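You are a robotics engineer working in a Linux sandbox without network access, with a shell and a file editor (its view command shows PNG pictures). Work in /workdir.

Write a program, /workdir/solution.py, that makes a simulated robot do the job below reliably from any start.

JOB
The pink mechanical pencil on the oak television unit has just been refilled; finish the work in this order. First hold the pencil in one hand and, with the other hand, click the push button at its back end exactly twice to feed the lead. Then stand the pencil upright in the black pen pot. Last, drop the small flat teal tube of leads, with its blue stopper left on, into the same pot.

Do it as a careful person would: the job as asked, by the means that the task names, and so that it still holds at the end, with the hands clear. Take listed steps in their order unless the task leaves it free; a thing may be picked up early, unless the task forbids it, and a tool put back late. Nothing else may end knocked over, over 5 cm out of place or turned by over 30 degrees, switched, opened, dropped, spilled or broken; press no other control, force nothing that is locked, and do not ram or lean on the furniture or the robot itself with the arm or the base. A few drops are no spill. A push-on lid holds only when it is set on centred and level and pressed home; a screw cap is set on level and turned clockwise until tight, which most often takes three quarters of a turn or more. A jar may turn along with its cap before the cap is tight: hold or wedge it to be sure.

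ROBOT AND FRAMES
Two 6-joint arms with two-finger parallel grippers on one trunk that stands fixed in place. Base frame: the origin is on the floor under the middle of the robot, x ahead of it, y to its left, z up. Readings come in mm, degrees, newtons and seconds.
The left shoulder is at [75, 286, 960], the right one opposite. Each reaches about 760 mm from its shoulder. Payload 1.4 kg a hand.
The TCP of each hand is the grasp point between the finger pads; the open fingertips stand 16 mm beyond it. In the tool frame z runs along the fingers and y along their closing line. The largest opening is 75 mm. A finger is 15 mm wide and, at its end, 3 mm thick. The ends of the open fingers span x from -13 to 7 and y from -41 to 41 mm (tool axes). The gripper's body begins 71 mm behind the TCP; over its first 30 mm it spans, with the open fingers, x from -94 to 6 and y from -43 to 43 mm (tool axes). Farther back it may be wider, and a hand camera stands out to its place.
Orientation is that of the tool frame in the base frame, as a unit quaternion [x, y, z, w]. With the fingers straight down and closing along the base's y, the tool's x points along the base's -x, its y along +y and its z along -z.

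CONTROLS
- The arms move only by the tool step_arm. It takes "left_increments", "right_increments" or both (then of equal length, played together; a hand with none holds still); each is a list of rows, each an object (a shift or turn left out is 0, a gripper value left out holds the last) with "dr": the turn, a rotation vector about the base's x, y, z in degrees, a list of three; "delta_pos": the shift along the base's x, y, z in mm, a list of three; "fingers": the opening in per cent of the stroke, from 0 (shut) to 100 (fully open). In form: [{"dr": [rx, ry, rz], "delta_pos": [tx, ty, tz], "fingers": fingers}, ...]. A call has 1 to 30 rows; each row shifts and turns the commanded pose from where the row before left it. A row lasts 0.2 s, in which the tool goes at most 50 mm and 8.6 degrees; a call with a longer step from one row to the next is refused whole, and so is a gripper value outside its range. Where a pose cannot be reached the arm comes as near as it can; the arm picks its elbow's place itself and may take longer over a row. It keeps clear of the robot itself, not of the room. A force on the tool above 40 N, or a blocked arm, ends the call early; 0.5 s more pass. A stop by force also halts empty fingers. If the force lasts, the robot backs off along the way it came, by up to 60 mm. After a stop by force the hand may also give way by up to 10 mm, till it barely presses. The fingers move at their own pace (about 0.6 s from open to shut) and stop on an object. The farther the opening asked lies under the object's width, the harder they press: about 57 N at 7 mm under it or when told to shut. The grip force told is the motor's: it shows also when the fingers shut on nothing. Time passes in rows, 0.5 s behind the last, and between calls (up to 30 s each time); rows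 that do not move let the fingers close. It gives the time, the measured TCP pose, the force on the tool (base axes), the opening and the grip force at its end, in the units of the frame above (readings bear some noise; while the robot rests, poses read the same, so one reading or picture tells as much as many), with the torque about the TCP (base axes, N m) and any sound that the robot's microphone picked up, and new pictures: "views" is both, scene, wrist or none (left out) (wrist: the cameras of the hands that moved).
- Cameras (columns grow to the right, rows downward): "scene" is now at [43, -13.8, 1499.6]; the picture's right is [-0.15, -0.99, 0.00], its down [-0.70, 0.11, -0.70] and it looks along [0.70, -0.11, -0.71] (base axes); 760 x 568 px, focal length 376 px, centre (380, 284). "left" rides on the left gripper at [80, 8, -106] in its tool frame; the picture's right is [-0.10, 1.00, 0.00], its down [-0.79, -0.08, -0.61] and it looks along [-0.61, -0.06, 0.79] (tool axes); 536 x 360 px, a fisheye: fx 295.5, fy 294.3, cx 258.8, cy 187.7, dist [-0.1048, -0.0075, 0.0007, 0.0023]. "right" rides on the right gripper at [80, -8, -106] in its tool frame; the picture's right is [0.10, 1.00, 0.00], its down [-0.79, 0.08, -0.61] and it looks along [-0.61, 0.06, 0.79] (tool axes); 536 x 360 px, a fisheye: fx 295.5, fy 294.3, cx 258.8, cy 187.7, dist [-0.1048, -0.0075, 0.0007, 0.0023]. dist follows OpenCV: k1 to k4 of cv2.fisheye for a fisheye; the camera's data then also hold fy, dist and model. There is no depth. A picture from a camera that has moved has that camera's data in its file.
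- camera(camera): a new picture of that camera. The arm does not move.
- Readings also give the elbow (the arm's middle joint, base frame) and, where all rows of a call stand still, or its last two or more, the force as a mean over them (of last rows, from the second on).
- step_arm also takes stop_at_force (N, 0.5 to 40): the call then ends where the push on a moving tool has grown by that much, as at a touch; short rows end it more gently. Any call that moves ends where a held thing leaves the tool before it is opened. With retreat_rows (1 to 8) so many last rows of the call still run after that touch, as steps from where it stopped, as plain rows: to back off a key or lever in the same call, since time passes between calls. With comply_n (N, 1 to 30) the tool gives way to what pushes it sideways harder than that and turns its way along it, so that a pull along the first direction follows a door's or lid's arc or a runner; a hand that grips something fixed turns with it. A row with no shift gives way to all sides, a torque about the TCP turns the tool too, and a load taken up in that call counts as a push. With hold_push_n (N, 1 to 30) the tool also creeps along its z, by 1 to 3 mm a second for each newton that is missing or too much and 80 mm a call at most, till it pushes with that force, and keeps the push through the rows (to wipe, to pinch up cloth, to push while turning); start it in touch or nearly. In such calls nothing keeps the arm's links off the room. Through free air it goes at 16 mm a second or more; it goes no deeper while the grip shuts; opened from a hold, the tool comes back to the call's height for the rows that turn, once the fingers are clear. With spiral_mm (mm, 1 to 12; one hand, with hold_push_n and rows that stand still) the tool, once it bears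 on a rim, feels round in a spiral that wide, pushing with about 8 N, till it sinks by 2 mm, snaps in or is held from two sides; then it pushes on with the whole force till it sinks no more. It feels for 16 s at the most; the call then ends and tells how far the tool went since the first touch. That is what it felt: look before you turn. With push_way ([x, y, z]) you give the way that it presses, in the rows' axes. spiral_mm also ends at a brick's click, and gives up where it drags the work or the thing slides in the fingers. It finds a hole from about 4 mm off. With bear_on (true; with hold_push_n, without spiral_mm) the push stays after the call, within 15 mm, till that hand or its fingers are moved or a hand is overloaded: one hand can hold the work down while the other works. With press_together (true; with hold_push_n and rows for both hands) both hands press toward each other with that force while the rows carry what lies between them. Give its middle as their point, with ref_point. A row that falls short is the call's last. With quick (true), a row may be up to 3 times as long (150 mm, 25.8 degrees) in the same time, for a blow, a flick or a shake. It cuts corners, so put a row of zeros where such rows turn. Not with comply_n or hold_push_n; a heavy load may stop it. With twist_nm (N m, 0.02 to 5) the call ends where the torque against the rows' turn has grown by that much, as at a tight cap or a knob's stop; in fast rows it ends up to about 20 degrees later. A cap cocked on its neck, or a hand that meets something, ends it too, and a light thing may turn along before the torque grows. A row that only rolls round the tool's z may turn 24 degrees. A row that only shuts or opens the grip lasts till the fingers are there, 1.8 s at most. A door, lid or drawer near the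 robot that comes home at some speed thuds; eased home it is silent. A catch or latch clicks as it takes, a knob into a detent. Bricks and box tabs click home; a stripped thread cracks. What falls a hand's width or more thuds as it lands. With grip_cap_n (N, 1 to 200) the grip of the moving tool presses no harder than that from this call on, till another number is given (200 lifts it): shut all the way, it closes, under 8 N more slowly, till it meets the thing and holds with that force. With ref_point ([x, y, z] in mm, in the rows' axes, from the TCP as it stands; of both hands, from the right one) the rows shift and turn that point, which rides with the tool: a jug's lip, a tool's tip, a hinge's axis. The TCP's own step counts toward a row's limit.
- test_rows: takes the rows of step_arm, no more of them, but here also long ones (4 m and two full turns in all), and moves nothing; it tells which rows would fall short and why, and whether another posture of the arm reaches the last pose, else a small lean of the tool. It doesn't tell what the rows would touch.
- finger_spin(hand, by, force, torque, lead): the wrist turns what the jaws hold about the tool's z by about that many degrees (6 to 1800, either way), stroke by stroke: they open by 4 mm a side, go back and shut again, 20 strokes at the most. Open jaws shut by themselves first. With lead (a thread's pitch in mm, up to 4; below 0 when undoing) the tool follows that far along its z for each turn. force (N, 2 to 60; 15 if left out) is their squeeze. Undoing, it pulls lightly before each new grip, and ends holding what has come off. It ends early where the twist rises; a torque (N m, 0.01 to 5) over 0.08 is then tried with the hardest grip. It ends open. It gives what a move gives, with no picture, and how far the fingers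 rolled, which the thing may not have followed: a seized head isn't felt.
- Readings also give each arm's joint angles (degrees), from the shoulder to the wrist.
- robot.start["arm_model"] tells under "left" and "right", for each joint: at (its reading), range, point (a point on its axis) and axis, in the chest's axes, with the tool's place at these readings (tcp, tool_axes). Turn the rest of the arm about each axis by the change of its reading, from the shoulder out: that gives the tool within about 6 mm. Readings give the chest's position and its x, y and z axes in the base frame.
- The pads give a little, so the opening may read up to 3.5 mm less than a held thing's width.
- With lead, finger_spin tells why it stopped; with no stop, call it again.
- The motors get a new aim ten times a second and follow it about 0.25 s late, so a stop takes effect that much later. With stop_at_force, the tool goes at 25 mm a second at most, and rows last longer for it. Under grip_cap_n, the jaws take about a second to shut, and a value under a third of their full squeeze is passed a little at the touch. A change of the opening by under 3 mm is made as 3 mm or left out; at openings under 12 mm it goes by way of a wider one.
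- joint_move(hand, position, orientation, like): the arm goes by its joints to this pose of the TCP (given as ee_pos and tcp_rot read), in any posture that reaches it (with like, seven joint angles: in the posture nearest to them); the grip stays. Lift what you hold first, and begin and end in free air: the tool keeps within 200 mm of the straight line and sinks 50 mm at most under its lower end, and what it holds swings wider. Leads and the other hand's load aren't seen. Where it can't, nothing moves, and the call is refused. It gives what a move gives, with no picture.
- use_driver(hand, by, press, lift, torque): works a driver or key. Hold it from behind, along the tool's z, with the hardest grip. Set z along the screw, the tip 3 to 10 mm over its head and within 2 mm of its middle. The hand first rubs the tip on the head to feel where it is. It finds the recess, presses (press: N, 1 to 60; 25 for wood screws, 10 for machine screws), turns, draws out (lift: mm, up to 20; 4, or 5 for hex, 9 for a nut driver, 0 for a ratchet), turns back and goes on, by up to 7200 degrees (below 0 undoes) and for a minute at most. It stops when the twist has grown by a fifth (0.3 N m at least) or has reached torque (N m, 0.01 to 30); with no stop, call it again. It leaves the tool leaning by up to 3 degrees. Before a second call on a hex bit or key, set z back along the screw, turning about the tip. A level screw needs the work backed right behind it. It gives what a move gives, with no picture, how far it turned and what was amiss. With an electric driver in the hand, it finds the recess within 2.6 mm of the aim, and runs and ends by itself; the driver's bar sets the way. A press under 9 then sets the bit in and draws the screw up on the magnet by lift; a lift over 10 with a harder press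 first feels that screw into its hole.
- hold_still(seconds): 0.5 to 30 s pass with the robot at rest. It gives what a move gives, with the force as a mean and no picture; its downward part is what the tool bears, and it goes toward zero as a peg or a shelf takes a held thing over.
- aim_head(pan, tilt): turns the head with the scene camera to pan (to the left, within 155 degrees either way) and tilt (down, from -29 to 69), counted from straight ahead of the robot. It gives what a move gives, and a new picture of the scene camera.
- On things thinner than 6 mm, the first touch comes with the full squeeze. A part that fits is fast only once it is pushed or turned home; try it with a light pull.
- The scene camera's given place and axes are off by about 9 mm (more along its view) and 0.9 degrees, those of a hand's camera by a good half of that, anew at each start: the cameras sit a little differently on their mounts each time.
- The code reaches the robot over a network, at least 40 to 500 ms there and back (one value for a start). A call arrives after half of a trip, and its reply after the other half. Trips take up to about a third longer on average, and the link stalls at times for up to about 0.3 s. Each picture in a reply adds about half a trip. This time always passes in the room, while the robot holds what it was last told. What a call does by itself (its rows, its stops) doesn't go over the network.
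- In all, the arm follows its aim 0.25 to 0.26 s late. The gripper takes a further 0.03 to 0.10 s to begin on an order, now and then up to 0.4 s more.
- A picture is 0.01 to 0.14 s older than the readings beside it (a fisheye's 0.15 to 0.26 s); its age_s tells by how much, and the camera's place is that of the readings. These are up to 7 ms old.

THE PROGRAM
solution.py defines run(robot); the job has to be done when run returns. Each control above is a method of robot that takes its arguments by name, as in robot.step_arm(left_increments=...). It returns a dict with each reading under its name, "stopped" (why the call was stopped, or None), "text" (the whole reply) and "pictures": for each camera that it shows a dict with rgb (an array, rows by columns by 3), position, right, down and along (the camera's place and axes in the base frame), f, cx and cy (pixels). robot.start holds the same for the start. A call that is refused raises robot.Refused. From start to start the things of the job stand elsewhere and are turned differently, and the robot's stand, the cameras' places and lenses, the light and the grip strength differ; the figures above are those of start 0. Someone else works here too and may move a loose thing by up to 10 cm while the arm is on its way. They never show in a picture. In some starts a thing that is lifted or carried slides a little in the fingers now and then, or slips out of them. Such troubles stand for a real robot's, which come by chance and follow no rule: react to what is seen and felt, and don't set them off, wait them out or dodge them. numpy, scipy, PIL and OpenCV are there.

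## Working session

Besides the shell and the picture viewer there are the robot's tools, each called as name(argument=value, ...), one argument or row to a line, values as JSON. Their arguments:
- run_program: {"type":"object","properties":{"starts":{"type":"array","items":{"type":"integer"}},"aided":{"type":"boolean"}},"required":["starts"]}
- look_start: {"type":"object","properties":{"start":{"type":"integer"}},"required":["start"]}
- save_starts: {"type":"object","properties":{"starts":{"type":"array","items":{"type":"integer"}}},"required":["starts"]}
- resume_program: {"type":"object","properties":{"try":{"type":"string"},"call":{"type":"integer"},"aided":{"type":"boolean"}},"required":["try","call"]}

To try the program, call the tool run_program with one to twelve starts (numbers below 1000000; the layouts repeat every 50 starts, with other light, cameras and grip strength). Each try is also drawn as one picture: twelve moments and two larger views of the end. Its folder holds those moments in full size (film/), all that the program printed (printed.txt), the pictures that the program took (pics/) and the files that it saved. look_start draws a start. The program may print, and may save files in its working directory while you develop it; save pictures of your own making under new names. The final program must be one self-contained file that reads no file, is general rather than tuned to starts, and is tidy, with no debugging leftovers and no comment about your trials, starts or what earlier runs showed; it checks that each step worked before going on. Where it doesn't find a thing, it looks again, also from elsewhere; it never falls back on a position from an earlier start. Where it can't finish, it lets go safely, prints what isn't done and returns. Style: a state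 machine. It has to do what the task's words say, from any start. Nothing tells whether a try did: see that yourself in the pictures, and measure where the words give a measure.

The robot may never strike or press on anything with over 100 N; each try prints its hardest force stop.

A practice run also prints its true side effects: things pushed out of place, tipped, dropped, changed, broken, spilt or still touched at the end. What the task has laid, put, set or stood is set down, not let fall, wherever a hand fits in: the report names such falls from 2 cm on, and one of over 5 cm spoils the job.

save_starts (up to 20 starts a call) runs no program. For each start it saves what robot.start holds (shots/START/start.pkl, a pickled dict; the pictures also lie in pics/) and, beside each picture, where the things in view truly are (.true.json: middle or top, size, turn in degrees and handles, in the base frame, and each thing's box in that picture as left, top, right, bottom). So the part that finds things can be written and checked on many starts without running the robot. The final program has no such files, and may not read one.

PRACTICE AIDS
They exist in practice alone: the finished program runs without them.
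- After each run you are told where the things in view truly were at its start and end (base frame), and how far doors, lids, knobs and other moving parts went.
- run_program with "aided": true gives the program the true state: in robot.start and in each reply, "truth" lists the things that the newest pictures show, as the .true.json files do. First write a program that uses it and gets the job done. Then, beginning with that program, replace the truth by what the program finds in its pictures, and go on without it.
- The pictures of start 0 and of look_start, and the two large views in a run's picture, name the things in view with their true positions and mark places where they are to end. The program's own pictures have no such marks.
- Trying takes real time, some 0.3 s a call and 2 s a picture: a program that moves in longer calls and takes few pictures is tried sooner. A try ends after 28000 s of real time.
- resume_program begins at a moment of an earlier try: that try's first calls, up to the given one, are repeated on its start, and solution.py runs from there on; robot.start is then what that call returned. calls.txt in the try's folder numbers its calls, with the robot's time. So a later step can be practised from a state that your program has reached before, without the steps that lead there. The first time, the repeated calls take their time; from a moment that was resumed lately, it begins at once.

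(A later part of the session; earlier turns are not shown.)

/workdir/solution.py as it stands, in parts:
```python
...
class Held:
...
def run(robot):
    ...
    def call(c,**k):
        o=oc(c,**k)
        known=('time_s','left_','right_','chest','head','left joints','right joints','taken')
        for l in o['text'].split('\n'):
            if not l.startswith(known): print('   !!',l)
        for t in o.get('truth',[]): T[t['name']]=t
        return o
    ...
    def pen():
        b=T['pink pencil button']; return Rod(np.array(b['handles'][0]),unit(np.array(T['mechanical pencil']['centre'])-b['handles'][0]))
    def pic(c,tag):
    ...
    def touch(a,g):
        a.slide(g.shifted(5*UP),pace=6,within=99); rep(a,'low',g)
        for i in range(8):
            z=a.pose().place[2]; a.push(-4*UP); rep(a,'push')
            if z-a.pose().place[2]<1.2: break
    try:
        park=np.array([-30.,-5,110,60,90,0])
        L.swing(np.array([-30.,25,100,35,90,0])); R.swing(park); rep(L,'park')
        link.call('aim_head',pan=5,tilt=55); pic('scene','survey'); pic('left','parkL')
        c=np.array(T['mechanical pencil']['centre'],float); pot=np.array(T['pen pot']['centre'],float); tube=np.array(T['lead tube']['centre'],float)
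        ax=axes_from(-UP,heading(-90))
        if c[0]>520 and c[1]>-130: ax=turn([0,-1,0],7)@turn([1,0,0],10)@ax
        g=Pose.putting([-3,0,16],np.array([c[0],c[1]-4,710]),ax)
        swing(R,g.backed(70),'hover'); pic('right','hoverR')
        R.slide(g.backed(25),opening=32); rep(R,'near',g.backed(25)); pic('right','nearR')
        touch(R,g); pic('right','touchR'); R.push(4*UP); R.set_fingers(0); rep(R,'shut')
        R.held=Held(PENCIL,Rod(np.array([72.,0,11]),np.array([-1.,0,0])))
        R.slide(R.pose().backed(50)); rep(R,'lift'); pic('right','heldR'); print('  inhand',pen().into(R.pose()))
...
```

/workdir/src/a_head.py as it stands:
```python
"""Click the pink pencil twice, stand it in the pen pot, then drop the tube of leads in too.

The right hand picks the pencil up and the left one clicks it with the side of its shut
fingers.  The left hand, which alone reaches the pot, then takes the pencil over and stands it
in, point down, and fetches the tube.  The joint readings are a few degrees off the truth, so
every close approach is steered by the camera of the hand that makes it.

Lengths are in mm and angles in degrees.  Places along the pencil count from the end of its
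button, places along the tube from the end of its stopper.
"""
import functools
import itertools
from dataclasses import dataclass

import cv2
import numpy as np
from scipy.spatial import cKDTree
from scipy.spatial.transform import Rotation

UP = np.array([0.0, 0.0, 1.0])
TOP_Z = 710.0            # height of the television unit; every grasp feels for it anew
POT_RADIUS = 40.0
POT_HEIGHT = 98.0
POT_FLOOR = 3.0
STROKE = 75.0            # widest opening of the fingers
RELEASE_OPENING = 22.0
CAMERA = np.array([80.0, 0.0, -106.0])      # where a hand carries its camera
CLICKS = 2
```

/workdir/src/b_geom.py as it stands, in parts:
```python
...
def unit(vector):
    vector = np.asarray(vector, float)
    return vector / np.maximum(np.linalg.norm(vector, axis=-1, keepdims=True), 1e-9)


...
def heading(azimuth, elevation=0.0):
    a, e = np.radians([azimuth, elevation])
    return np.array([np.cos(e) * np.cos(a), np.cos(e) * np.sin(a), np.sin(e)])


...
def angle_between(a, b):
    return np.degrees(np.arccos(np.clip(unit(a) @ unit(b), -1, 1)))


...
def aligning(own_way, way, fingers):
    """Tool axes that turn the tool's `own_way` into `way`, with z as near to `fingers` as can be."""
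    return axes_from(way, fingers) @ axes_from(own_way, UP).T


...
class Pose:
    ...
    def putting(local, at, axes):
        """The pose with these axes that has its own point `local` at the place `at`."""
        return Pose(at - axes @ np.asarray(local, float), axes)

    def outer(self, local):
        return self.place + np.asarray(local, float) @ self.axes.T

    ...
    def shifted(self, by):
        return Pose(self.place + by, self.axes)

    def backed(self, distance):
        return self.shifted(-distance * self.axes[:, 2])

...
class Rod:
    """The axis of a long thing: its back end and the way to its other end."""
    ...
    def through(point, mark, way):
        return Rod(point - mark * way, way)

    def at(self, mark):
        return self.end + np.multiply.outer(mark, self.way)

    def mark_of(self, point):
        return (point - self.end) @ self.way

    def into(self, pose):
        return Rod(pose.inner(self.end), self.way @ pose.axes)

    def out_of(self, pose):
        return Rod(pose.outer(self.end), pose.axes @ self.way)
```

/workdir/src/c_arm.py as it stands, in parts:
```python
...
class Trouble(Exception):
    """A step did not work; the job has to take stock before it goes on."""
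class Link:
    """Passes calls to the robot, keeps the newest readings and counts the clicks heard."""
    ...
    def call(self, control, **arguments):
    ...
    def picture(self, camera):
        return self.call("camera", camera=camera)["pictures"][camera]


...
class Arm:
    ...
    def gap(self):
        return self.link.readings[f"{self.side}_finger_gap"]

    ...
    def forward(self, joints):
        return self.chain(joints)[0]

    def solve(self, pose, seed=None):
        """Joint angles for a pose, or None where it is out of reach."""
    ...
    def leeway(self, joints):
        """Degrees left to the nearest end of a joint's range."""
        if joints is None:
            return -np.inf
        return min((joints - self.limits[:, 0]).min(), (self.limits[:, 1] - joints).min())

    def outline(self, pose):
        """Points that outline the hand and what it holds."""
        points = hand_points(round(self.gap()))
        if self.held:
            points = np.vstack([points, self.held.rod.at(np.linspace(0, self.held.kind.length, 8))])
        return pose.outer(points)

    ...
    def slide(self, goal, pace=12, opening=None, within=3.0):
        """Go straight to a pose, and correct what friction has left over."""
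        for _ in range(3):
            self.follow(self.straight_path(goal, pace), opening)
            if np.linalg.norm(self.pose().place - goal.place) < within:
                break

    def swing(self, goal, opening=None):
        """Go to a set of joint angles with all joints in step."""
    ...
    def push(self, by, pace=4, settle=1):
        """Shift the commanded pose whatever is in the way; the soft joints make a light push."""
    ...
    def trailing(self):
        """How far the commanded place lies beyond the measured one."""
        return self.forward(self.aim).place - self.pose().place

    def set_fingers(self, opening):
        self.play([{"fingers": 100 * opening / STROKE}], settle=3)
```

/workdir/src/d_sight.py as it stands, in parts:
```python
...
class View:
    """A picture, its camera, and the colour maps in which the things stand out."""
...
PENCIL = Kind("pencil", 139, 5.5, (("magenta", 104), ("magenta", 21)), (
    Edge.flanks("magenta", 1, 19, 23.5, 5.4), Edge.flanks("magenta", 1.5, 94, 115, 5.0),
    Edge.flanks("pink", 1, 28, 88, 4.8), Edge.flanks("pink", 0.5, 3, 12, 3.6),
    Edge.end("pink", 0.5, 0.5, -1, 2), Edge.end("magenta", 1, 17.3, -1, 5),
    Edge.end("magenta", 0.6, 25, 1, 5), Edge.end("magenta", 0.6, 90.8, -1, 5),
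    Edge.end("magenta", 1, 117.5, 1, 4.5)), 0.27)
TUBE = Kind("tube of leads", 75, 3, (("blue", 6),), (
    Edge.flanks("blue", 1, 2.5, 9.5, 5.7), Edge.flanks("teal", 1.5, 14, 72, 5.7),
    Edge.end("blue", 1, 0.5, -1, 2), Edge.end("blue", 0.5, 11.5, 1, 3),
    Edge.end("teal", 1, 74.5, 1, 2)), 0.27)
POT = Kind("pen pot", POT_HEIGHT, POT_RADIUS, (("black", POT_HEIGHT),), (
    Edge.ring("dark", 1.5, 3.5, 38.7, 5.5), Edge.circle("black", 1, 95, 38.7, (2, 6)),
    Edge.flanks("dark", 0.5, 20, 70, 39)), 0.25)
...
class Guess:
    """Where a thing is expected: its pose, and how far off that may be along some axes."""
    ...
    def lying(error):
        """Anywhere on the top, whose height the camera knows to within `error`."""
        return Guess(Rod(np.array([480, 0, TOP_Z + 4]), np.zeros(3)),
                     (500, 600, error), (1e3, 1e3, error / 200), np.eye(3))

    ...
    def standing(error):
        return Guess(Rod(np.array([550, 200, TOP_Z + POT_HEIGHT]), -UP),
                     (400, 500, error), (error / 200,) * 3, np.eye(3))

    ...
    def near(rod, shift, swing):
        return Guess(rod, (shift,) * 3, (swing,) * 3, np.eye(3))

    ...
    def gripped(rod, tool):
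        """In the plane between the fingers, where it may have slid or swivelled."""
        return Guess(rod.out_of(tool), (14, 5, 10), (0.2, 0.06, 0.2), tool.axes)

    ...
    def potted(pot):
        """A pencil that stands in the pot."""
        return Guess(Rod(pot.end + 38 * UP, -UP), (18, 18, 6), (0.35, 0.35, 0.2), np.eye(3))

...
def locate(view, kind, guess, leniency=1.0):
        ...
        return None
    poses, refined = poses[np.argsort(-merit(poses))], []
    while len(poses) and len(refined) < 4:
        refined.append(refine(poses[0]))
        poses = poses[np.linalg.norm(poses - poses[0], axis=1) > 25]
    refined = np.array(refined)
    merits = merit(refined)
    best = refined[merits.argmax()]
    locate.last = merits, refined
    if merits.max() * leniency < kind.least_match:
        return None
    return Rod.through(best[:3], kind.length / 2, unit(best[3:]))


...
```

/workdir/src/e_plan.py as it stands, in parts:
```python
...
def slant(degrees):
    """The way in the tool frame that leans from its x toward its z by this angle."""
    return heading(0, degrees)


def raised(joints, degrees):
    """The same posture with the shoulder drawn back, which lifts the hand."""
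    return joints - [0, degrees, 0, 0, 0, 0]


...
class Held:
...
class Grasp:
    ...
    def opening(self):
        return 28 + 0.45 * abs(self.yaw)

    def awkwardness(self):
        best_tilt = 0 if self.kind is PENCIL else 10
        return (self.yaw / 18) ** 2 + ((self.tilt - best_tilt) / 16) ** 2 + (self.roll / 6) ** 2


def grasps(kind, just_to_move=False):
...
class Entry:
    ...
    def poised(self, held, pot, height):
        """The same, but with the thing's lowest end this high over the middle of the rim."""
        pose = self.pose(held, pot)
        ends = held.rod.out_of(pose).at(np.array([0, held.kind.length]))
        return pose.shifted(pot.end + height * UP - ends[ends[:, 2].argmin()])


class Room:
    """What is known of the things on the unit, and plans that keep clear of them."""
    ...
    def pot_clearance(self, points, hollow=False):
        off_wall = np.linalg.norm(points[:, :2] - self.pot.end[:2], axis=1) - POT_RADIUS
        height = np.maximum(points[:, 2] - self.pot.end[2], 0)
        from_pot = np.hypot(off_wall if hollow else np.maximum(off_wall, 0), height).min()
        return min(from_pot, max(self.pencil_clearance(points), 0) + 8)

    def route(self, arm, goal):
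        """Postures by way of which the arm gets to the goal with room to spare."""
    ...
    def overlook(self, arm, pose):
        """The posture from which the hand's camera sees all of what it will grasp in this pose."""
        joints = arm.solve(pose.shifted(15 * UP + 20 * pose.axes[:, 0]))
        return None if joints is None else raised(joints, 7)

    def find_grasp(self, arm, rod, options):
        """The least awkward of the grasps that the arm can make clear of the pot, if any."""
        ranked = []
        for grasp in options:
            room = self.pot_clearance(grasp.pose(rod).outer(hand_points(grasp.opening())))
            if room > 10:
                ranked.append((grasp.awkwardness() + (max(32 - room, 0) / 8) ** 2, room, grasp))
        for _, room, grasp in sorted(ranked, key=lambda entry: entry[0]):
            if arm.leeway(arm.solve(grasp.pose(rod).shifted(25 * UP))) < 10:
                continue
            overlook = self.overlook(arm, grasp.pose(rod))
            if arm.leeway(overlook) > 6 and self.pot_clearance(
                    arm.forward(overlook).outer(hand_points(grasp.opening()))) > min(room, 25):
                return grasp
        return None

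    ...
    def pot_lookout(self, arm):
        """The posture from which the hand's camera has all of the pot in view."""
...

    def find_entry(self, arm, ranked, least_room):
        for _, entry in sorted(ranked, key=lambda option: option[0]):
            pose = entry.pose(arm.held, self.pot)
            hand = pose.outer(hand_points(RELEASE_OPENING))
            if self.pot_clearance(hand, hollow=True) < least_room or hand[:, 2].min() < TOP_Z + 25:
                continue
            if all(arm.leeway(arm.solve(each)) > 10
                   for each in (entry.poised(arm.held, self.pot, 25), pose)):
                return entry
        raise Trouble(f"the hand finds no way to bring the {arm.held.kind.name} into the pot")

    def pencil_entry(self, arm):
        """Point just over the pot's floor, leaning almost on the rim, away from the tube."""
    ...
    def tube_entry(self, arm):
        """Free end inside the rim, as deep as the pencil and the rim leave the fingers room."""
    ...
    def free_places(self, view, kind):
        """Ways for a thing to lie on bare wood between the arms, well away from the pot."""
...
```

```bash
cd /workdir && cat > src/f_job.py <<'E'


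# ----------------------------------------------------------------------------------- the job

class Job:
    """The state machine.  Each state is a method that returns the next state."""

    PARKED = {"left": np.array([-30.0, 25, 100, 35, 90, 0]),
              "right": np.array([-30.0, -5, 110, 60, 90, 0])}
    LOOKOUT = np.array([35.0, 15, 100, 50, 90, 0])
    MEETING = np.array([485.0, -35, 850])       # where both hands work on the pencil
    MOST_SETBACKS = 14

    def __init__(self, robot):
        self.link = Link(robot)
        self.left, self.right = self.arms = Arm(self.link, "left"), Arm(self.link, "right")
        self.room = Room(self.arms)
        self.setbacks = 0
        self.setbacks_in_this_grip = 0
        self.let_go_over_pot = set()

    def run(self):
        state = self.survey
        while state:
            try:
                state = state()
            except Trouble as trouble:
                print(f"Setback: {trouble}.")
                self.setbacks += 1
                state = self.recover if self.setbacks <= self.MOST_SETBACKS else self.give_up

    # ---- moving and looking

    def travel(self, arm, goal, opening=None):
        """Go to a pose or a posture, round whatever is in the way."""
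        joints = arm.solve(goal) if isinstance(goal, Pose) else goal
        if arm.leeway(joints) < 0:
            raise Trouble(f"the {arm.side} arm cannot reach there")
        if np.abs(joints - arm.joints()).max() > 2:
            for stop in self.room.route(arm, joints):
                arm.swing(stop, opening)
        elif opening is not None:
            arm.set_fingers(opening)

    def park(self, arm):
        self.travel(arm, self.PARKED[arm.side])

    def look(self, camera):
        return View(self.link.picture(camera))

    def check_hold(self, arm):
        """Measure how the held thing lies in the fingers now; gives the view that showed it."""
        view, held = self.look(arm.side), arm.held
        seen = locate(view, held.kind, Guess.gripped(held.rod, arm.pose()))
        if seen is None:
            raise Trouble(f"the {held.kind.name} does not show in the {arm.side} hand")
        held.rod = seen.into(arm.pose())
        return view

    def overviews(self):
        """Views of the top, from ever new places, each with the error of its camera's height."""
        for pan, tilt in ((5, 55), (30, 50), (-25, 62)):
            self.link.call("aim_head", pan=pan, tilt=tilt)
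            yield self.look("scene"), 3
            for arm in self.arms:
                if pan == 5 and not arm.held:
                    self.travel(arm, self.LOOKOUT)
                    yield self.look(arm.side), 12
                    self.park(arm)

    def touch_down(self, arm):
        """Lower the hand until it rests on the top, then ease off to the lightest touch."""
        for _ in range(12):
            height = arm.pose().place[2]
            arm.push(-4 * UP)
            if height - arm.pose().place[2] < 1.3 and arm.trailing()[2] < -8:
                arm.push(UP * (-6 - arm.trailing()[2]))
                return
        raise Trouble("the fingers do not meet the top")

    def pick(self, arm, grasp):
        kind, rod = grasp.kind, self.room.lying[grasp.kind]
        self.travel(arm, self.room.overlook(arm, grasp.pose(rod)), grasp.opening())
        for height, allowed in ((24, 50), (9, 20)):
            seen = locate(self.look(arm.side), kind, Guess.lying(12))
            if seen is None or np.linalg.norm((seen.at(40) - rod.at(40))[:2]) > allowed \
                    or angle_between(seen.way, rod.way) > 20:
                raise Trouble(f"the {kind.name} is not where it was")
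            rod = seen
            arm.slide(grasp.pose(rod).shifted(height * UP), pace=8)
        self.touch_down(arm)
        seen = locate(self.look(arm.side), kind, Guess.near(rod, 12, 0.1))
        if seen is None or abs(seen.into(arm.pose()).at(grasp.mark)[1]) > grasp.opening() / 2 - 3:
            raise Trouble(f"the {kind.name} is not between the fingers")
        arm.set_fingers(0)
        if not kind.least_gap < arm.gap() < 15:
            raise Trouble(f"the fingers did not shut on the {kind.name}")
        mark = seen.mark_of(arm.pose().outer([-2, 0, 13]))
        arm.held = Held(kind, Rod.through(np.array([-2.0, 0, 12]), mark, grasp.facing * slant(grasp.tilt)))
        del self.room.lying[kind]
        self.setbacks_in_this_grip = 0
        arm.slide(arm.pose().shifted(22 * UP), pace=6, within=8)
        arm.swing(raised(arm.joints(), 6))
        self.check_hold(arm)

    def let_go(self, arm, opening):
        arm.held = None
        arm.set_fingers(opening)

    def laying_poses(self, arm):
        """Poses that lay what the hand holds on a free place, with the axis it then has."""
        held = arm.held
        facing = np.sign(held.rod.way[0])
        tilt = np.clip(np.degrees(np.arcsin(facing * held.rod.way[2])), -25, 25)
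        for rod in self.room.free_places(self.top_view, held.kind):
            pose = Pose.putting(held.rod.at(held.kind.length / 2), rod.at(held.kind.length / 2),
                                aligning(slant(tilt), facing * rod.way, -UP))
            pose = pose.shifted(UP * (TOP_Z + 22 - arm.outline(pose)[:, 2].min()))
            if arm.leeway(arm.solve(pose)) > 12 and self.room.pot_clearance(arm.outline(pose)) > 25:
                yield pose, rod

    def lay_down(self, arm):
        """Lay the held thing down, best where the hand that is to use it takes it easily."""
        kind = arm.held.kind
        easy = [grasp for grasp in grasps(kind) if grasp.awkwardness() < 2]
        options = list(self.laying_poses(arm))
        if not options:
            raise Trouble(f"there is no free place for the {kind.name}")
        pose = next((pose for pose, rod in options
                     if self.room.find_grasp(self.user_of(kind), rod, easy)), options[0][0])
        self.travel(arm, raised(arm.solve(pose), 5))
        arm.slide(pose, pace=8)
        self.touch_down(arm)
        self.let_go(arm, 28)
        arm.swing(raised(arm.joints(), 10))

    def user_of(self, kind):
        return self.right if kind is PENCIL else self.left

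    def meeting_pose(self, way, fingers):
        """The right hand's pose that holds the pencil out this way, high enough over the pot."""
        rod = self.right.held.rod
        lift = np.clip(170 - np.linalg.norm((self.room.pot.end - self.MEETING)[:2]), 0, 50)
        return Pose.putting(rod.at(74), self.MEETING + lift * UP, aligning(rod.way, way, fingers))

    def offered_pencil(self, expected, error):
        seen = locate(self.look("left"), PENCIL, Guess.near(expected, error, 0.1))
        if seen is None:
            raise Trouble("the left hand does not see the pencil in the right one")
        return seen

    def close_in(self, pose_for, pencil, within):
        """Steer the left hand by its camera to a pose that is given relative to the pencil."""
        for _ in range(4):
            self.left.slide(pose_for(pencil), pace=8, within=2)
            pencil = self.offered_pencil(pencil, 10)
            if np.linalg.norm(pose_for(pencil).place - self.left.pose().place) < within:
                return pencil
        raise Trouble("the left hand does not come to rest at the pencil")

    def find_pot(self):
        """Look at the pot with the left hand's camera, and at what that hand holds."""
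        self.travel(self.left, self.room.pot_lookout(self.left))
        view = self.check_hold(self.left) if self.left.held else self.look("left")
        seen = locate(view, POT, Guess.standing(12))
        if seen is None:
            raise Trouble("the pot is not where it was")
        moved = np.linalg.norm((seen.end - self.room.pot.end)[:2]) > 45
        self.room.pot = Rod(seen.at(POT_HEIGHT / 2) + UP * POT_HEIGHT / 2, -UP)
        return self.find_pot() if moved else view

    def enter_pot(self, entry):
        """Bring the held thing over the pot, dip it in, check that it is in, and lower it."""
        arm, room = self.left, self.room
        self.travel(arm, entry.poised(arm.held, room.pot, 25))
        arm.slide(entry.poised(arm.held, room.pot, -8), pace=8)
        seen = locate(self.check_hold(arm), POT, Guess.near(room.pot, 14, 0.06), leniency=1.6)
        if seen is None or np.linalg.norm(seen.end - room.pot.end) > 30:
            raise Trouble("the pot does not show under the hand")
        room.pot = Rod(seen.end, -UP)
        arm.slide(entry.pose(arm.held, room.pot), pace=6)

    def leave_pot(self):
        arm = self.left
        self.let_go_over_pot.add(arm.held.kind)
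        self.let_go(arm, RELEASE_OPENING)
        arm.slide(arm.pose().backed(35).shifted(20 * UP), pace=8, within=10)
        arm.slide(arm.pose().backed(60).shifted(10 * UP), within=20)

    # ---- the states

    def survey(self):
        """With both hands out of the way, find the pot and whatever is not yet in it."""
        for arm in self.arms:
            self.park(arm)
        room = self.room
        pot, room.lying = None, {}
        wanted = [kind for kind in (PENCIL, TUBE)
                  if kind not in room.potted and not any(a.held and a.held.kind is kind for a in self.arms)]
        for number, (view, error) in enumerate(self.overviews()):
            if number == 0:
                self.top_view = view
            pot = pot or locate(view, POT, Guess.standing(error))
            room.pot = Rod(pot.at(POT_HEIGHT) + POT_HEIGHT * UP, -UP) if pot else room.pot
            for kind in wanted:
                if kind not in room.lying and (seen := locate(view, kind, Guess.lying(error))):
                    room.lying[kind] = seen
            if pot and len(room.lying) == len(wanted):
                return self.choose
        raise Trouble("not everything is to be seen")

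    def choose(self):
        if self.right.held or self.left.held:
            arm = self.right if self.right.held else self.left
            kind = arm.held.kind
            if kind is TUBE:
                return self.drop_tube if arm is self.left else self.put_back
            if self.link.clicks_heard < CLICKS:
                return self.click if arm is self.right else self.put_back
            return self.hand_over if arm is self.right else self.stand_pencil
        return self.fetch if TUBE not in self.room.potted else self.finish

    def fetch(self):
        """Pick up what is due; where its hand cannot take it as it lies, first move it."""
        kind = TUBE if PENCIL in self.room.potted else PENCIL
        rod, user = self.room.lying[kind], self.user_of(kind)
        grasp = self.room.find_grasp(user, rod, grasps(kind))
        if grasp:
            self.pick(user, grasp)
            return self.choose
        for arm in self.arms:
            grasp = self.room.find_grasp(arm, rod, grasps(kind, just_to_move=True))
            if grasp:
                self.pick(arm, grasp)
                return self.put_back
        raise Trouble(f"neither hand can take the {kind.name} where it lies")

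    def put_back(self):
        for arm in self.arms:
            if arm.held:
                self.lay_down(arm)
        return self.survey

    def click(self):
        """Hold the pencil out, button first, and press that with the side of the left fingers."""
        left, right = self.left, self.right

        def pressing(pencil, distance=16):
            axes = aligning(heading(90, 8), pencil.way, heading(-90, -45))
            return Pose.putting([-8, 9, -10], pencil.at(-distance), axes)

        self.travel(right, self.meeting_pose(heading(0), heading(90, -45)))
        self.check_hold(right)
        pencil = right.held.rod.out_of(right.pose())
        self.travel(left, pressing(pencil, 45).backed(55), opening=0)
        pencil = self.offered_pencil(pencil, 22)
        misses = 0
        while self.link.clicks_heard < CLICKS:
            pencil = self.close_in(pressing, pencil, within=4.5)
            misses += not self.press(pencil.way)
            if misses > 2:
                raise Trouble("the button does not click")
            pencil = self.offered_pencil(pencil, 14)
        left.slide(left.pose().backed(70), within=10)
        return self.hand_over

    def press(self, way):
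        """Push until the button has clicked and gone home, then let it up again."""
        left, right = self.left, self.right
        heard, ready = self.link.clicks_heard, left.pose()
        apart = (right.pose().place - ready.place) @ way
        left.push(36 * way)
        for _ in range(6):
            closed = apart - (right.pose().place - left.pose().place) @ way
            if self.link.clicks_heard > heard or closed > 42:
                break
            left.push(12 * way)
        if self.link.clicks_heard > heard:
            left.push(14 * way)
        left.push(ready.place - 6 * way - left.forward(left.aim).place, pace=8, settle=3)
        return self.link.clicks_heard > heard

    def hand_over(self):
        """The left hand takes the pencil by its collar, so that it can stand it point down."""
        left, right = self.left, self.right
        held = Held(PENCIL, Rod.through(np.array([-3.0, 0, 3]), 25, slant(47)))

        def taking(pencil, distance=0):
            axes = aligning(held.rod.way, pencil.way, heading(32, 4))
            return Pose.putting(held.rod.at(25), pencil.at(25), axes).backed(distance)

        self.travel(right, self.meeting_pose(heading(-55, -29), heading(91, -56)))
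        self.check_hold(right)
        pencil = right.held.rod.out_of(right.pose())
        self.travel(left, taking(pencil, 85), opening=36)
        pencil = self.offered_pencil(pencil, 22)
        pencil = self.close_in(lambda rod: taking(rod, 45), pencil, within=8)
        self.close_in(taking, pencil, within=4)
        left.set_fingers(0)
        if not PENCIL.least_gap < left.gap() < 15:
            raise Trouble("the left fingers did not shut on the pencil")
        left.held = held
        self.setbacks_in_this_grip = 0
        self.let_go(right, 36)
        right.slide(right.pose().backed(60), within=10)
        self.check_hold(left)
        self.park(right)
        return self.stand_pencil

    def stand_pencil(self):
        self.find_pot()
        self.enter_pot(self.room.pencil_entry(self.left))
        self.leave_pot()
        return self.check_pencil

    def check_pencil(self):
        view = self.find_pot()
        seen = locate(view, PENCIL, Guess.potted(self.room.pot), leniency=1.5)
        if seen or patch_in_pot(view, PENCIL, self.room.pot) > 60:
            self.room.potted[PENCIL] = seen
        return self.survey

    def drop_tube(self):
        view = self.find_pot()
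        self.room.potted[PENCIL] = locate(view, PENCIL, Guess.potted(self.room.pot), leniency=1.5)
        self.enter_pot(self.room.tube_entry(self.left))
        self.leave_pot()
        return self.check_tube

    def check_tube(self):
        view = self.find_pot()
        if patch_in_pot(view, TUBE, self.room.pot) > 20:
            self.room.potted[TUBE] = None
        return self.survey

    def recover(self):
        """Get the hands clear after a setback, and put down what keeps causing them."""
        for arm in self.arms:
            if arm.held and arm.gap() < arm.held.kind.least_gap:
                arm.held = None
        for arm in self.arms:
            if not arm.held:
                arm.set_fingers(max(arm.gap(), 28))
                arm.slide(arm.pose().backed(25), within=15)
            arm.swing(raised(arm.joints(), 8))
        self.setbacks_in_this_grip += 1
        return self.put_back if self.setbacks_in_this_grip > 2 else self.survey

    def finish(self):
        print("Done: the pencil is clicked and stands in the pot, and the tube is in it too.")

    def give_up(self):
        print("Not done")


def run(robot):
    Job(robot).run()
E
cat > src/z_dev.py <<'E'


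# ---- development layer
import pickle, time, traceback
np.set_printoptions(precision=1, suppress=True, linewidth=220)
_LOG=[]; _T={}; _job=[None]
_locate=locate
def _truth_rod(kind):
    try:
        if kind is PENCIL:
            b=np.array(_T['pink pencil button']['handles'][0],float); c=np.array(_T['mechanical pencil']['centre'],float); return c,78,unit(c-b)
        if kind is TUBE: return np.array(_T['lead tube']['centre'],float),39.5,None
        return np.array(_T['pen pot']['centre'],float),49,None
    except KeyError: return None
def _locate_logged(view,kind,guess,leniency=1.0):
    _locate_logged.last=(np.zeros(1),None)
    r=_locate(view,kind,guess,leniency); j=_job[0]
    s=f'    see#{view.number} {view.name} {kind.name} {np.round(np.sort(_locate_logged.last[0])[::-1]*100).astype(int)}'
    if r:
        s+=f' end {r.end} way {np.round(r.way*100).astype(int)}'
        t=_truth_rod(kind)
        if t: s+=f' err {r.at(t[1])-t[0]}'
        if view.name!='scene': h=r.into(view.tool); s+=f' tool {h.end} {np.round(h.way*100).astype(int)}'
    else: s+=' NONE'
    print(s); _LOG[view.number]['fits'].append((kind.name,(guess.rod.end,guess.rod.way,guess.shift,guess.swing,guess.axes),leniency,None if r is None else (r.end,r.way)))
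    return r
locate=_locate_logged
_patch=patch_in_pot
def patch_in_pot(view,kind,pot):
    a=_patch(view,kind,pot); print(f'    patch#{view.number} {kind.name} {a:.0f}'); return a
def _look(self,camera):
    p=self.link.picture(camera); v=View(p); v.number=len(_LOG); v.name=camera
    v.tool={a.side:a.pose() for a in self.arms}.get(camera)
    _LOG.append(dict(cam=camera,pic=p,tool=None if v.tool is None else (v.tool.place,v.tool.axes),truth=dict(_T),state=_state[0],fits=[]))
    return v
Job.look=_look
_state=['']
def _wrap(cls,name,show):
    f=getattr(cls,name)
    def g(self,*a,**k):
        if show=='state': _state[0]=name; print(f'== {name} t={self.link.readings["time_s"]} clicks {self.link.clicks_heard}')
        r=f(self,*a,**k)
        if show=='arm': print(f'  {name} {self.side} at {self.pose().place} trail {self.trailing()} gap {self.gap()} q {np.round(self.joints()).astype(int)}'+(f' btn {_T["pink pencil button"]["now"]} heard {self.link.clicks_heard}' if _state[0]=='click' and 'pink pencil button' in _T else ''))
        if show=='ret': print(f'  {name} ->',{k:v for k,v in vars(r).items() if k!='kind'} if hasattr(r,'__dict__') else (len(r) if isinstance(r,list) else r))
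        return r
    setattr(cls,name,g)
for n in STATES: _wrap(Job,n,'state')
for n in ('slide','swing','push','set_fingers'): _wrap(Arm,n,'arm')
for n in ('find_grasp','find_entry'): _wrap(Room,n,'ret')
_call=Link.call
def _call_logged(self,c,**k):
    o=_call(self,c,**k)
    for l in o['text'].split('\n'):
        if not l.startswith(('time_s','left_','right_','chest','head','left joints','right joints','taken')) and l.strip(): print('   !!',l[:200])
    for t in o.get('truth',[]):
        _T[t['name']]=t
    return o
Link.call=_call_logged
def run(robot):
    for t in robot.start.get('truth',[]): _T[t['name']]=t
    job=_job[0]=Job(robot)
    try: job.run()
    finally:
        print('END t',job.link.readings['time_s'],'clicks',job.link.clicks_heard,'setbacks',job.setbacks)
        pickle.dump(_LOG,open('log.pkl','wb'))
E
cat > build.sh <<'E'
#!/bin/bash
cd /workdir
cat src/a_head.py src/b_geom.py src/c_arm.py src/d_sight.py src/e_plan.py src/f_job.py > full.py
if [ "$1" = final ]; then grep -v 'locate.last' full.py > solution.py; else
 (cat full.py; python3 - <<'P'
import re
s=open('/workdir/src/f_job.py').read(); s=s[s.index('# ---- the states'):]
print('STATES =',[n for n in re.findall(r'\n    def (\w+)\(self\):',s)])
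P
 cat src/z_dev.py) > solution.py; fi
python3 -m py_compile solution.py && wc -l full.py
E
chmod +x build.sh; ./build.sh
```

```text
1144 full.py
```

run_program(
  starts=[0],
  aided=true,
)

```text
start 0: the program ran to its end; ended at 236 s after 108 calls; force stops 0; side effects: none; picture: runs/011_start0/film.png
truly, at the start (base frame, mm): mechanical pencil middle [500.0, -161.0, 716.0], turned 0.0 degrees; pen pot middle [614.0, 230.0, 759.0], turned -87.0 degrees; lead tube middle [500.0, 14.0, 713.0], turned 0.0 degrees
truly, at the end (base frame, mm): mechanical pencil middle [633.0, 244.0, 773.0], turned 177.0 degrees; pink pencil button middle [647.0, 259.0, 838.0], slid to -0.0 (shut 0.0, open 3.0); pen pot middle [617.0, 233.0, 759.0], turned -89.0 degrees; lead tube middle [618.0, 226.0, 736.0], turned -101.0 degrees; pen middle [400.0, 750.0, 715.0], turned -90.0 degrees; pen middle [500.0, 750.0, 715.0], turned -90.0 degrees; lead tube cap middle [589.0, 232.0, 719.0], turned -101.0 degrees; top grey drawer middle [471.0, 640.0, 549.0], slid to 0.0 (shut 0.0, open 400.0); eraser middle [550.0, 880.0, 716.0], turned -75.0 degrees
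truly, parts that move: top grey drawer slides from 0 (shut) to 400 (open) mm: 0 at the start, 0 to 0 on the way, 0 at the end; pink pencil button slides from 0 (shut) to 3 (open) mm: -0 at the start, -0 to 3 on the way, -0 at the end; wood door turns from 0 (shut) to 100 (open) degrees: 0 at the start, 0 to 0 on the way, 0 at the end
751.5] trail [ 2.6 -3.2  8.7] gap 10.9 q [24 65 60 54 80 97]
  swing left at [507.8  25.5 801.4] trail [ 2.1 -2.7  7.7] gap 10.9 q [24 59 61 54 80 97]
    see#24 left tube of leads [84 84 84 84] end [487.2 -32.5 781.8] way [30 95  0] err [-7.8 -1.9 -2.4] tool [57.   4.6 30.1] [-98  -1 -18]
== choose t=198.7 clicks 2
== drop_tube t=198.7 clicks 2
  swing left at [505.9 250.6 896. ] trail [-0.3  1.7  4. ] gap 10.9 q [  6  20 104  21  89   0]
    see#25 left tube of leads [80 80 80 80] end [473.7 258.8 840.4] way [ 69 -10  72] err [5.9 5.9 6.7] tool [58.7  4.8 27. ] [-98  -2 -19]
    see#25 left pen pot [49 49 49 49] end [622.9 233.  818.5] way [   7    4 -100] err [ 9.5  2.1 10.7] tool [-53.2  -3.6 131. ] [51  6 86]
    see#25 left pencil [18 18 17 17] NONE
  find_entry -> {'mark': 37.5, 'offset': array([0., 0., 8.]), 'way': array([ 0.5, -0.1,  0.9]), 'fingers': array([ 1. , -0.1,  0. ])}
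  swing left at [ 646.4  230.7 1006.4] trail [ 2.4 -2.7 -2.9] gap 10.9 q [ 7 32 75 15 90  2]
  swing left at [645.3 230.5 904.8] trail [-1.4 -1.9 -7.6] gap 10.9 q [ 7 42 75 15 90  2]
  slide left at [644.7 230.6 873.8] trail [-1.4 -1.4 -9.5] gap 10.9 q [ 7 44 80  9 90  2]
    see#26 left tube of leads [84 84 84 84] end [627.9 235.1 811.3] way [49 -3 87] err [5.4 3.8 8.7] tool [57.9  4.1 29. ] [-98   0 -21]
    see#26 left pen pot [31 31 17 10] end [623.9 240.2 818.4] way [  -2    6 -100] err [ 6.1 10.2 10.5] tool [55.6  8.6 20.9] [76  8 65]
  slide left at [622.3 235.5 853.6] trail [0.4 0.4 6.6] gap 10.9 q [ 6 41 88  4 90  0]
  set_fingers left at [622.4 236.  853.8] trail [ 0.3 -0.1  6.4] gap 21.9 q [ 6 41 88  4 90  0]
  slide left at [597.3 239.2 896. ] trail [-3.   0.2  3.5] gap 21.9 q [ 6 32 92  9 90  0]
  slide left at [555.3 244.5 947. ] trail [-4.2  1.9  1.6] gap 21.9 q [ 6 20 98 15 90  0]
== check_tube t=227.8 clicks 2
  swing left at [511.1 254.6 908.7] trail [-4.   0.5 -7.7] gap 21.9 q [  6  21 101  24  90   0]
    see#27 left pen pot [61 61 61 60] end [624.6 233.7 816.2] way [   6    3 -100] err [10.6  2.3  8.3] tool [-42.1  -8.9 141.5] [52  4 85]
    patch#27 tube of leads 199
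== survey t=229.8 clicks 2
  swing left at [414.7 503.6 869.6] trail [-2.6  1.6 -4.9] gap 21.9 q [-30  25  99  35  90   0]
    see#28 scene pen pot [45 45 12 10] end [615.1 236.7 805.3] way [   2    1 -100] err [-1.   4.3 -2.6]
== choose t=235.1 clicks 2
== finish t=235.1 clicks 2
Done: the pencil is clicked and stands in the pot, and the tube is in it too.
END t 235.1 clicks 2 setbacks 0
```

```bash
cd /workdir && head -95 runs/011_start0/printed.txt | cut -c1-210; grep -n -A12 "== check_pencil" runs/011_start0/printed.txt | cut -c1-210
```

```text
== survey t=0.0 clicks 0
  swing left at [412.6 502.8 865.3] trail [-1.7  0.3 -4.4] gap 75.0 q [-30  25 100  35  90   0]
  swing right at [ 292.5 -435.2  974.7] trail [ 0.8  2.5 -0.1] gap 75.0 q [-30  -5 110  60  90   0]
    see#0 scene pen pot [47 47 12 10] end [612.1 233.8 805.2] way [   2    1 -100] err [-0.9  4.3 -2.8]
    see#0 scene pencil [39 29 20 19] end [ 504.3 -228.2  712.4] way [ -1 100   1]
    see#0 scene tube of leads [48 25 25 25] end [501.6 -17.8 712.5] way [  2 100   0] err [ 2.3  7.7 -0.5]
== choose t=9.4 clicks 0
== fetch t=9.4 clicks 0
  find_grasp -> {'mark': 72, 'facing': -1, 'yaw': 0, 'tilt': 0, 'roll': 0}
  swing right at [ 528.6 -169.3  795.2] trail [-0.3  0.9 -4.5] gap 28.2 q [ 21  53  70  49  90 -70]
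    see#1 right pencil [77 77 49 39] end [ 505.9 -247.2  712.3] way [ -7 100  -6] err [ 0.2 -8.6 -8.5] tool [81.1 33.3 76. ] [-99   7  10]
  slide right at [ 501.3 -177.3  743.4] trail [-4.1  0.1 -7.5] gap 28.2 q [ 21  58  73  48  90 -73]
    see#2 right pencil [79 54 40 30] end [ 507.2 -241.5  712.8] way [-8 99 -6] err [ 0.9 -3.  -8.2] tool [64.6 -1.  30.3] [-100    1    7]
  slide right at [ 503.5 -172.2  729.1] trail [-0.5  1.5 -4.4] gap 28.2 q [ 21  60  72  47  90 -73]
  push right at [ 502.7 -172.2  726.8] trail [ 0.3  1.5 -6.1] gap 28.2 q [ 21  61  72  47  90 -73]
  push right at [ 502.8 -172.2  726.7] trail [  0.2   1.5 -10. ] gap 28.2 q [ 21  61  72  48  90 -73]
  push right at [ 502.7 -172.2  726.8] trail [ 0.3  1.5 -6.1] gap 28.2 q [ 21  61  72  48  90 -73]
    see#3 right pencil [76 76 76 76] end [ 508.8 -240.7  714.8] way [-8 99 -8] err [ 2.3 -2.3 -7.7] tool [68.8 -1.1 12.2] [-100    1    8]
  set_fingers right at [ 502.7 -172.2  726.7] trail [ 0.3  1.5 -6. ] gap 8.5 q [ 21  61  72  48  90 -73]
  slide right at [ 502.  -172.4  745.9] trail [3.  2.4 8.1] gap 8.5 q [ 21  59  71  51  90 -73]
  swing right at [ 519.  -165.8  789.7] trail [2.6 2.3 7.8] gap 8.5 q [ 21  53  71  51  90 -73]
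    see#4 right pencil [76 76 76 40] end [ 525.5 -233.7  777. ] way [ -8 100  -6] err [ 2.3 -2.  -7.4] tool [68.4 -0.5 11.4] [-100    1    8]
== choose t=34.5 clicks 0
== click t=34.5 clicks 0
  swing right at [477.6 -47.8 859.5] trail [1.2 0.3 5.8] gap 8.5 q [17 46 81 33 50 27] btn -0.0 heard 0
    see#5 right pencil [63 63 63 59] end [410.1 -36.6 847. ] way [100   1   0] err [  3.1   7.  -16.1] tool [68.5 -2.  11.5] [-100    2    8]
  swing left at [350.    0.8 871.1] trail [-1.9 -2.6  3.7] gap 0.0 q [ 39  14 123   4  63 -38] btn -0.0 heard 0
    see#6 left pencil [50 50 50 29] end [409.1 -63.9 878.2] way [ 99 -11  11] err [  1.2 -29.1  23.9] tool [-51.3  52.   49. ] [-16  98  14]
  slide left at [386.6 -63.7 861.6] trail [ 0.5 -0.6 -2.8] gap 0.0 q [ 43  27 108   4  65 -43] btn -0.0 heard 0
    see#7 left pencil [65 65 65 65] end [409.4 -58.7 875.7] way [ 99 -12  11] err [  1.3 -24.4  20.3] tool [-2.8 25.2 -9.9] [-1 99 16]
  slide left at [387.1 -57.4 858.7] trail [ 2.1 -1.7  7.4] gap 0.0 q [ 42  27 109   4  64 -45] btn -0.0 heard 0
    see#8 left pencil [64 64 63 63] end [410.8 -56.3 876.2] way [ 99 -12  11] err [  2.7 -21.7  20.8] tool [-7.5 26.8 -9.8] [ 0 99 14]
  push left at [410.9 -63.9 868. ] trail [13.8  0.4  2. ] gap 0.0 q [ 40  31  99  11  60 -46] btn 0.2 heard 0
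  push left at [416.7 -65.  866.5] trail [19.8  0.1  4.8] gap 0.0 q [ 39  33  96  14  59 -46] btn 1.3 heard 0
   !! heard: click
  push left at [422.8 -65.4 865.4] trail [25.5 -0.9  7.2] gap 0.0 q [ 39  35  92  17  58 -47] btn 2.2 heard 1
  push left at [430.9 -66.6 864.5] trail [31.2 -1.4  9.7] gap 0.0 q [ 38  38  88  21  57 -47] btn 3.0 heard 1
  push left at [382.2 -54.2 851.7] trail [-1.  -2.5  6.3] gap 0.0 q [ 42  27 111   2  63 -45] btn -0.0 heard 1
    see#9 left pencil [61 61 61 61] end [414.3 -63.1 877.1] way [ 98 -14  13] err [ -1.1 -24.9  22.3] tool [-18.7  36.8  -7.1] [-3 99 13]
  slide left at [393.3 -62.4 860.8] trail [-2.  -1.4 -3.2] gap 0.0 q [ 42  28 107   4  64 -46] btn -0.0 heard 1
    see#10 left pencil [65 65 65 37] end [415.6 -62.  876.1] way [ 98 -14  13] err [  0.2 -24.2  21.3] tool [-6.1 25.2 -7.7] [ 0 99 15]
  push left at [412.7 -66.9 861.7] trail [14.  -2.1  0.6] gap 0.0 q [ 40  33  98  13  61 -47] btn 0.5 heard 1
  push left at [419.1 -68.1 860. ] trail [19.3 -2.6  3.8] gap 0.0 q [ 40  35  94  16  60 -48] btn 1.6 heard 1
   !! heard: click
  push left at [424.8 -69.1 858.6] trail [25.4 -3.3  6.8] gap 0.0 q [ 39  37  90  19  59 -48] btn 2.4 heard 2
  push left at [431.2 -70.3 857.2] trail [32.7 -4.1 10. ] gap 0.0 q [ 38  39  86  22  58 -49] btn 3.0 heard 2
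  push left at [387.9 -60.3 857. ] trail [-0.5 -1.2  3. ] gap 0.0 q [ 42  28 107   6  63 -46] btn -0.0 heard 2
    see#11 left pencil [63 63 63 63] end [416.1 -62.9 877.2] way [ 98 -14  14] err [ -0.4 -24.9  21.8] tool [-10.3  31.9  -9.1] [-1 99 12]
  slide left at [380.2 -10.9 905.3] trail [-2.1  2.7  1.6] gap 0.0 q [ 37  16 111  16  60 -51] btn -0.0 heard 2
== hand_over t=90.5 clicks 2
  swing right at [482.2 -40.  868.4] trail [1.5 1.7 5.6] gap 8.5 q [18 45 77 46 63 83]
    see#12 right pencil [60 60 60 60] end [448.6  18.  885.5] way [ 49 -73 -48] err [  0.9   8.2 -15.8] tool [68.  -1.7 12.6] [-100    1    7]
  swing left at [ 356.1    7.4 1124. ] trail [-1.2  1.8  0.1] gap 36.0 q [ 37 -14 111  16  60 -51]
  swing left at [ 362.6   31.5 1112.1] trail [-1.4  0.9 -3.6] gap 36.0 q [ 52 -16 149 -51 129  82]
  swing left at [377.9  13.1 902. ] trail [-1.4  1.2 -7.6] gap 36.0 q [ 51  15 150 -52 129  82]
    see#13 left pencil [62 62 61 44] end [448.5  11.  911.5] way [ 47 -71 -53] err [-2.1  1.4  5.5] tool [-21.5 -23.5  63.7] [69  7 72]
  slide left at [414.9  -1.  914.7] trail [ 1.2 -0.8 -4.7] gap 36.0 q [ 48  15 139 -40 125  79]
    see#14 left pencil [69 69 69 18] end [445.5  11.6 912. ] way [ 49 -70 -52] err [-3.5  2.9  6.5] tool [-19.2   1.4  27.1] [66  0 75]
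  slide left at [454.5  -7.8 900.6] trail [ 1.7 -1.4 -3. ] gap 36.0 q [ 44  24 132 -43 122  77]
    see#15 left pencil [75 75 75 44] end [446.1  11.9 911.2] way [ 49 -70 -52] err [-2.6  3.4  5.6] tool [-18.9   2.1 -14.4] [67  1 74]
  set_fingers left at [455.   -8.6 901.5] trail [ 1.2 -0.6 -3.9] gap 9.0 q [ 44  24 132 -43 122  77]
  set_fingers right at [482.6 -39.6 869.9] trail [1.1 1.3 4.1] gap 35.5 q [18 45 77 47 63 83]
  slide right at [479.8 -69.  921.5] trail [ 2.2 -0.9  7.6] gap 35.5 q [15 40 72 58 63 79]
    see#16 left pencil [83 83 83 83] end [446.4  12.3 911.3] way [ 49 -70 -52] err [-2.7  3.4  5.9] tool [-19.6   3.4 -14.7] [68  1 73]
  swing right at [ 292.2 -433.7  975.7] trail [-3.6 -0.7 -1.3] gap 35.5 q [-30  -5 110  61  90   0]
== stand_pencil t=129.7 clicks 2
  swing left at [501.4 248.8 898.1] trail [ 1.9 -0.2  4.3] gap 9.0 q [  6  19 105  20  90   0]
    see#17 left pencil [85 85 85 49] end [509.8 251.7 920.5] way [-15   2 -99] err [9.5 7.  6.3] tool [-19.5   3.7 -13.7] [69  1 72]
    see#17 left pen pot [49 12 12 11] end [622.5 229.1 817.2] way [   7    3 -100] err [12.1  0.8  9.3] tool [-53.7  -5.  136.8] [52  5 85]
  find_entry -> {'mark': 139, 'offset': array([  3.7,   4.9, -90. ]), 'way': array([-0.1, -0.1, -1. ]), 'fingers': array([ 1. , -0.1,  0. ])}
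  swing left at [506.5 248.9 975.5] trail [ 0.2 -0.8  4.2] gap 9.0 q [  6   9 105  21  89   0]
  swing left at [ 624.6  244.6 1055.6] trail [ 1.2 -0.  -5.7] gap 9.0 q [ 2 37 50 45 80  3]
  swing left at [631.7 243.  957.1] trail [ 1.3  0.1 -8.2] gap 9.0 q [ 3 46 51 44 80  3]
  slide left at [633.5 242.8 925.4] trail [-1.2 -0.2 -9.3] gap 9.0 q [ 3 46 59 37 80  3]
    see#18 left pencil [85 85 85 51] end [639.2 249.6 948. ] way [-10 -15 -98] err [8.8 7.1 5.2] tool [-18.5   3.6 -15.4] [68  0 73]
    see#18 left pen pot [22 22 22  3] end [633.2 242.  811.2] way [  -7   -4 -100] err [15.7 10.2  3.4] tool [70.4 17.7 88.2] [67 12 73]
  slide left at [644.5 258.8 835.3] trail [-1.   2.  -8.1] gap 9.0 q [ 1 53 66 23 79  1]
  set_fingers left at [644.5 259.3 835.2] trail [-1.   1.5 -8. ] gap 22.1 q [ 1 54 65 24 79  1]
  slide left at [622.6 267.9 880.3] trail [-1.5 -0.6  4.7] gap 22.1 q [ 0 45 70 28 79  0]
  slide left at [587.7 280.8 934.3] trail [-2.4 -0.4  5.6] gap 22.1 q [-2 34 76 33 78 -1]
== check_pencil t=163.9 clicks 2
  swing left at [518.6 255.8 900.2] trail [ 1.2 -2.9  4.2] gap 22.1 q [  5  23 100  23  90   0]
    see#19 left pen pot [62 62 62 62] end [624.7 231.  815.9] way [   7    4 -100] err [11.  -0.3  8. ] tool [-41.5 -13.8 130.7] [51  5 86]
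    see#19 left pencil [67 67 67 44] end [648.7 253.9 862.1] way [-11 -13 -98] err [ 6.2 -1.6 12.3] tool [-85.5  10.9 104.6] [ 64 -14  76]
== survey t=166.1 clicks 2
  swing left at [408.7 505.2 866.1] trail [-1.5 -2.3 -5.7] gap 22.1 q [-30  25 100  35  90  -1]
    see#20 scene pen pot [45 45 10  9] end [614.9 236.6 805.4] way [   2    1 -100] err [-1.   4.2 -2.6]
    see#20 scene tube of leads [48 26 25 25] end [501.6 -17.9 712.5] way [  2 100   0] err [ 2.3  7.6 -0.5]
== choose t=171.9 clicks 2
== fetch t=171.9 clicks 2
  find_grasp -> {'mark': 57, 'facing': -1, 'yaw': -12, 'tilt': 10, 'roll': 0}
  swing left at [534.1   3.6 901.8] trail [ 0.1 -2.6 -5.4] gap 33.0 q [ 25  49  58  54  80 102]
  swing left at [516.8  12.5 807. ] trail [ 0.1 -0.1 -5.5] gap 33.0 q [ 25  59  59  53  80 102]
    see#21 left tube of leads [77 77 77 46] end [493.8 -26.7 709.2] way [  8 100   0] err [-3.2 -1.3 -3.7] tool [ 22.9  25.1 102.4] [-96  14 -22]
  slide left at [496.6  32.  749.1] trail [-0.   1.6 -5.4] gap 33.0 q [23 66 58 55 80 98]
81:== check_pencil t=163.9 clicks 2
82-  swing left at [518.6 255.8 900.2] trail [ 1.2 -2.9  4.2] gap 22.1 q [  5  23 100  23  90   0]
83-    see#19 left pen pot [62 62 62 62] end [624.7 231.  815.9] way [   7    4 -100] err [11.  -0.3  8. ] tool [-41.5 -13.8 130.7] [51  5 86]
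84-    see#19 left pencil [67 67 67 44] end [648.7 253.9 862.1] way [-11 -13 -98] err [ 6.2 -1.6 12.3] tool [-85.5  10.9 104.6] [ 64 -14  76]
85-== survey t=166.1 clicks 2
86-  swing left at [408.7 505.2 866.1] trail [-1.5 -2.3 -5.7] gap 22.1 q [-30  25 100  35  90  -1]
87-    see#20 scene pen pot [45 45 10  9] end [614.9 236.6 805.4] way [   2    1 -100] err [-1.   4.2 -2.6]
88-    see#20 scene tube of leads [48 26 25 25] end [501.6 -17.9 712.5] way [  2 100   0] err [ 2.3  7.6 -0.5]
89-== choose t=171.9 clicks 2
90-== fetch t=171.9 clicks 2
91-  find_grasp -> {'mark': 57, 'facing': -1, 'yaw': -12, 'tilt': 10, 'roll': 0}
92-  swing left at [534.1   3.6 901.8] trail [ 0.1 -2.6 -5.4] gap 33.0 q [ 25  49  58  54  80 102]
93-  swing left at [516.8  12.5 807. ] trail [ 0.1 -0.1 -5.5] gap 33.0 q [ 25  59  59  53  80 102]
```

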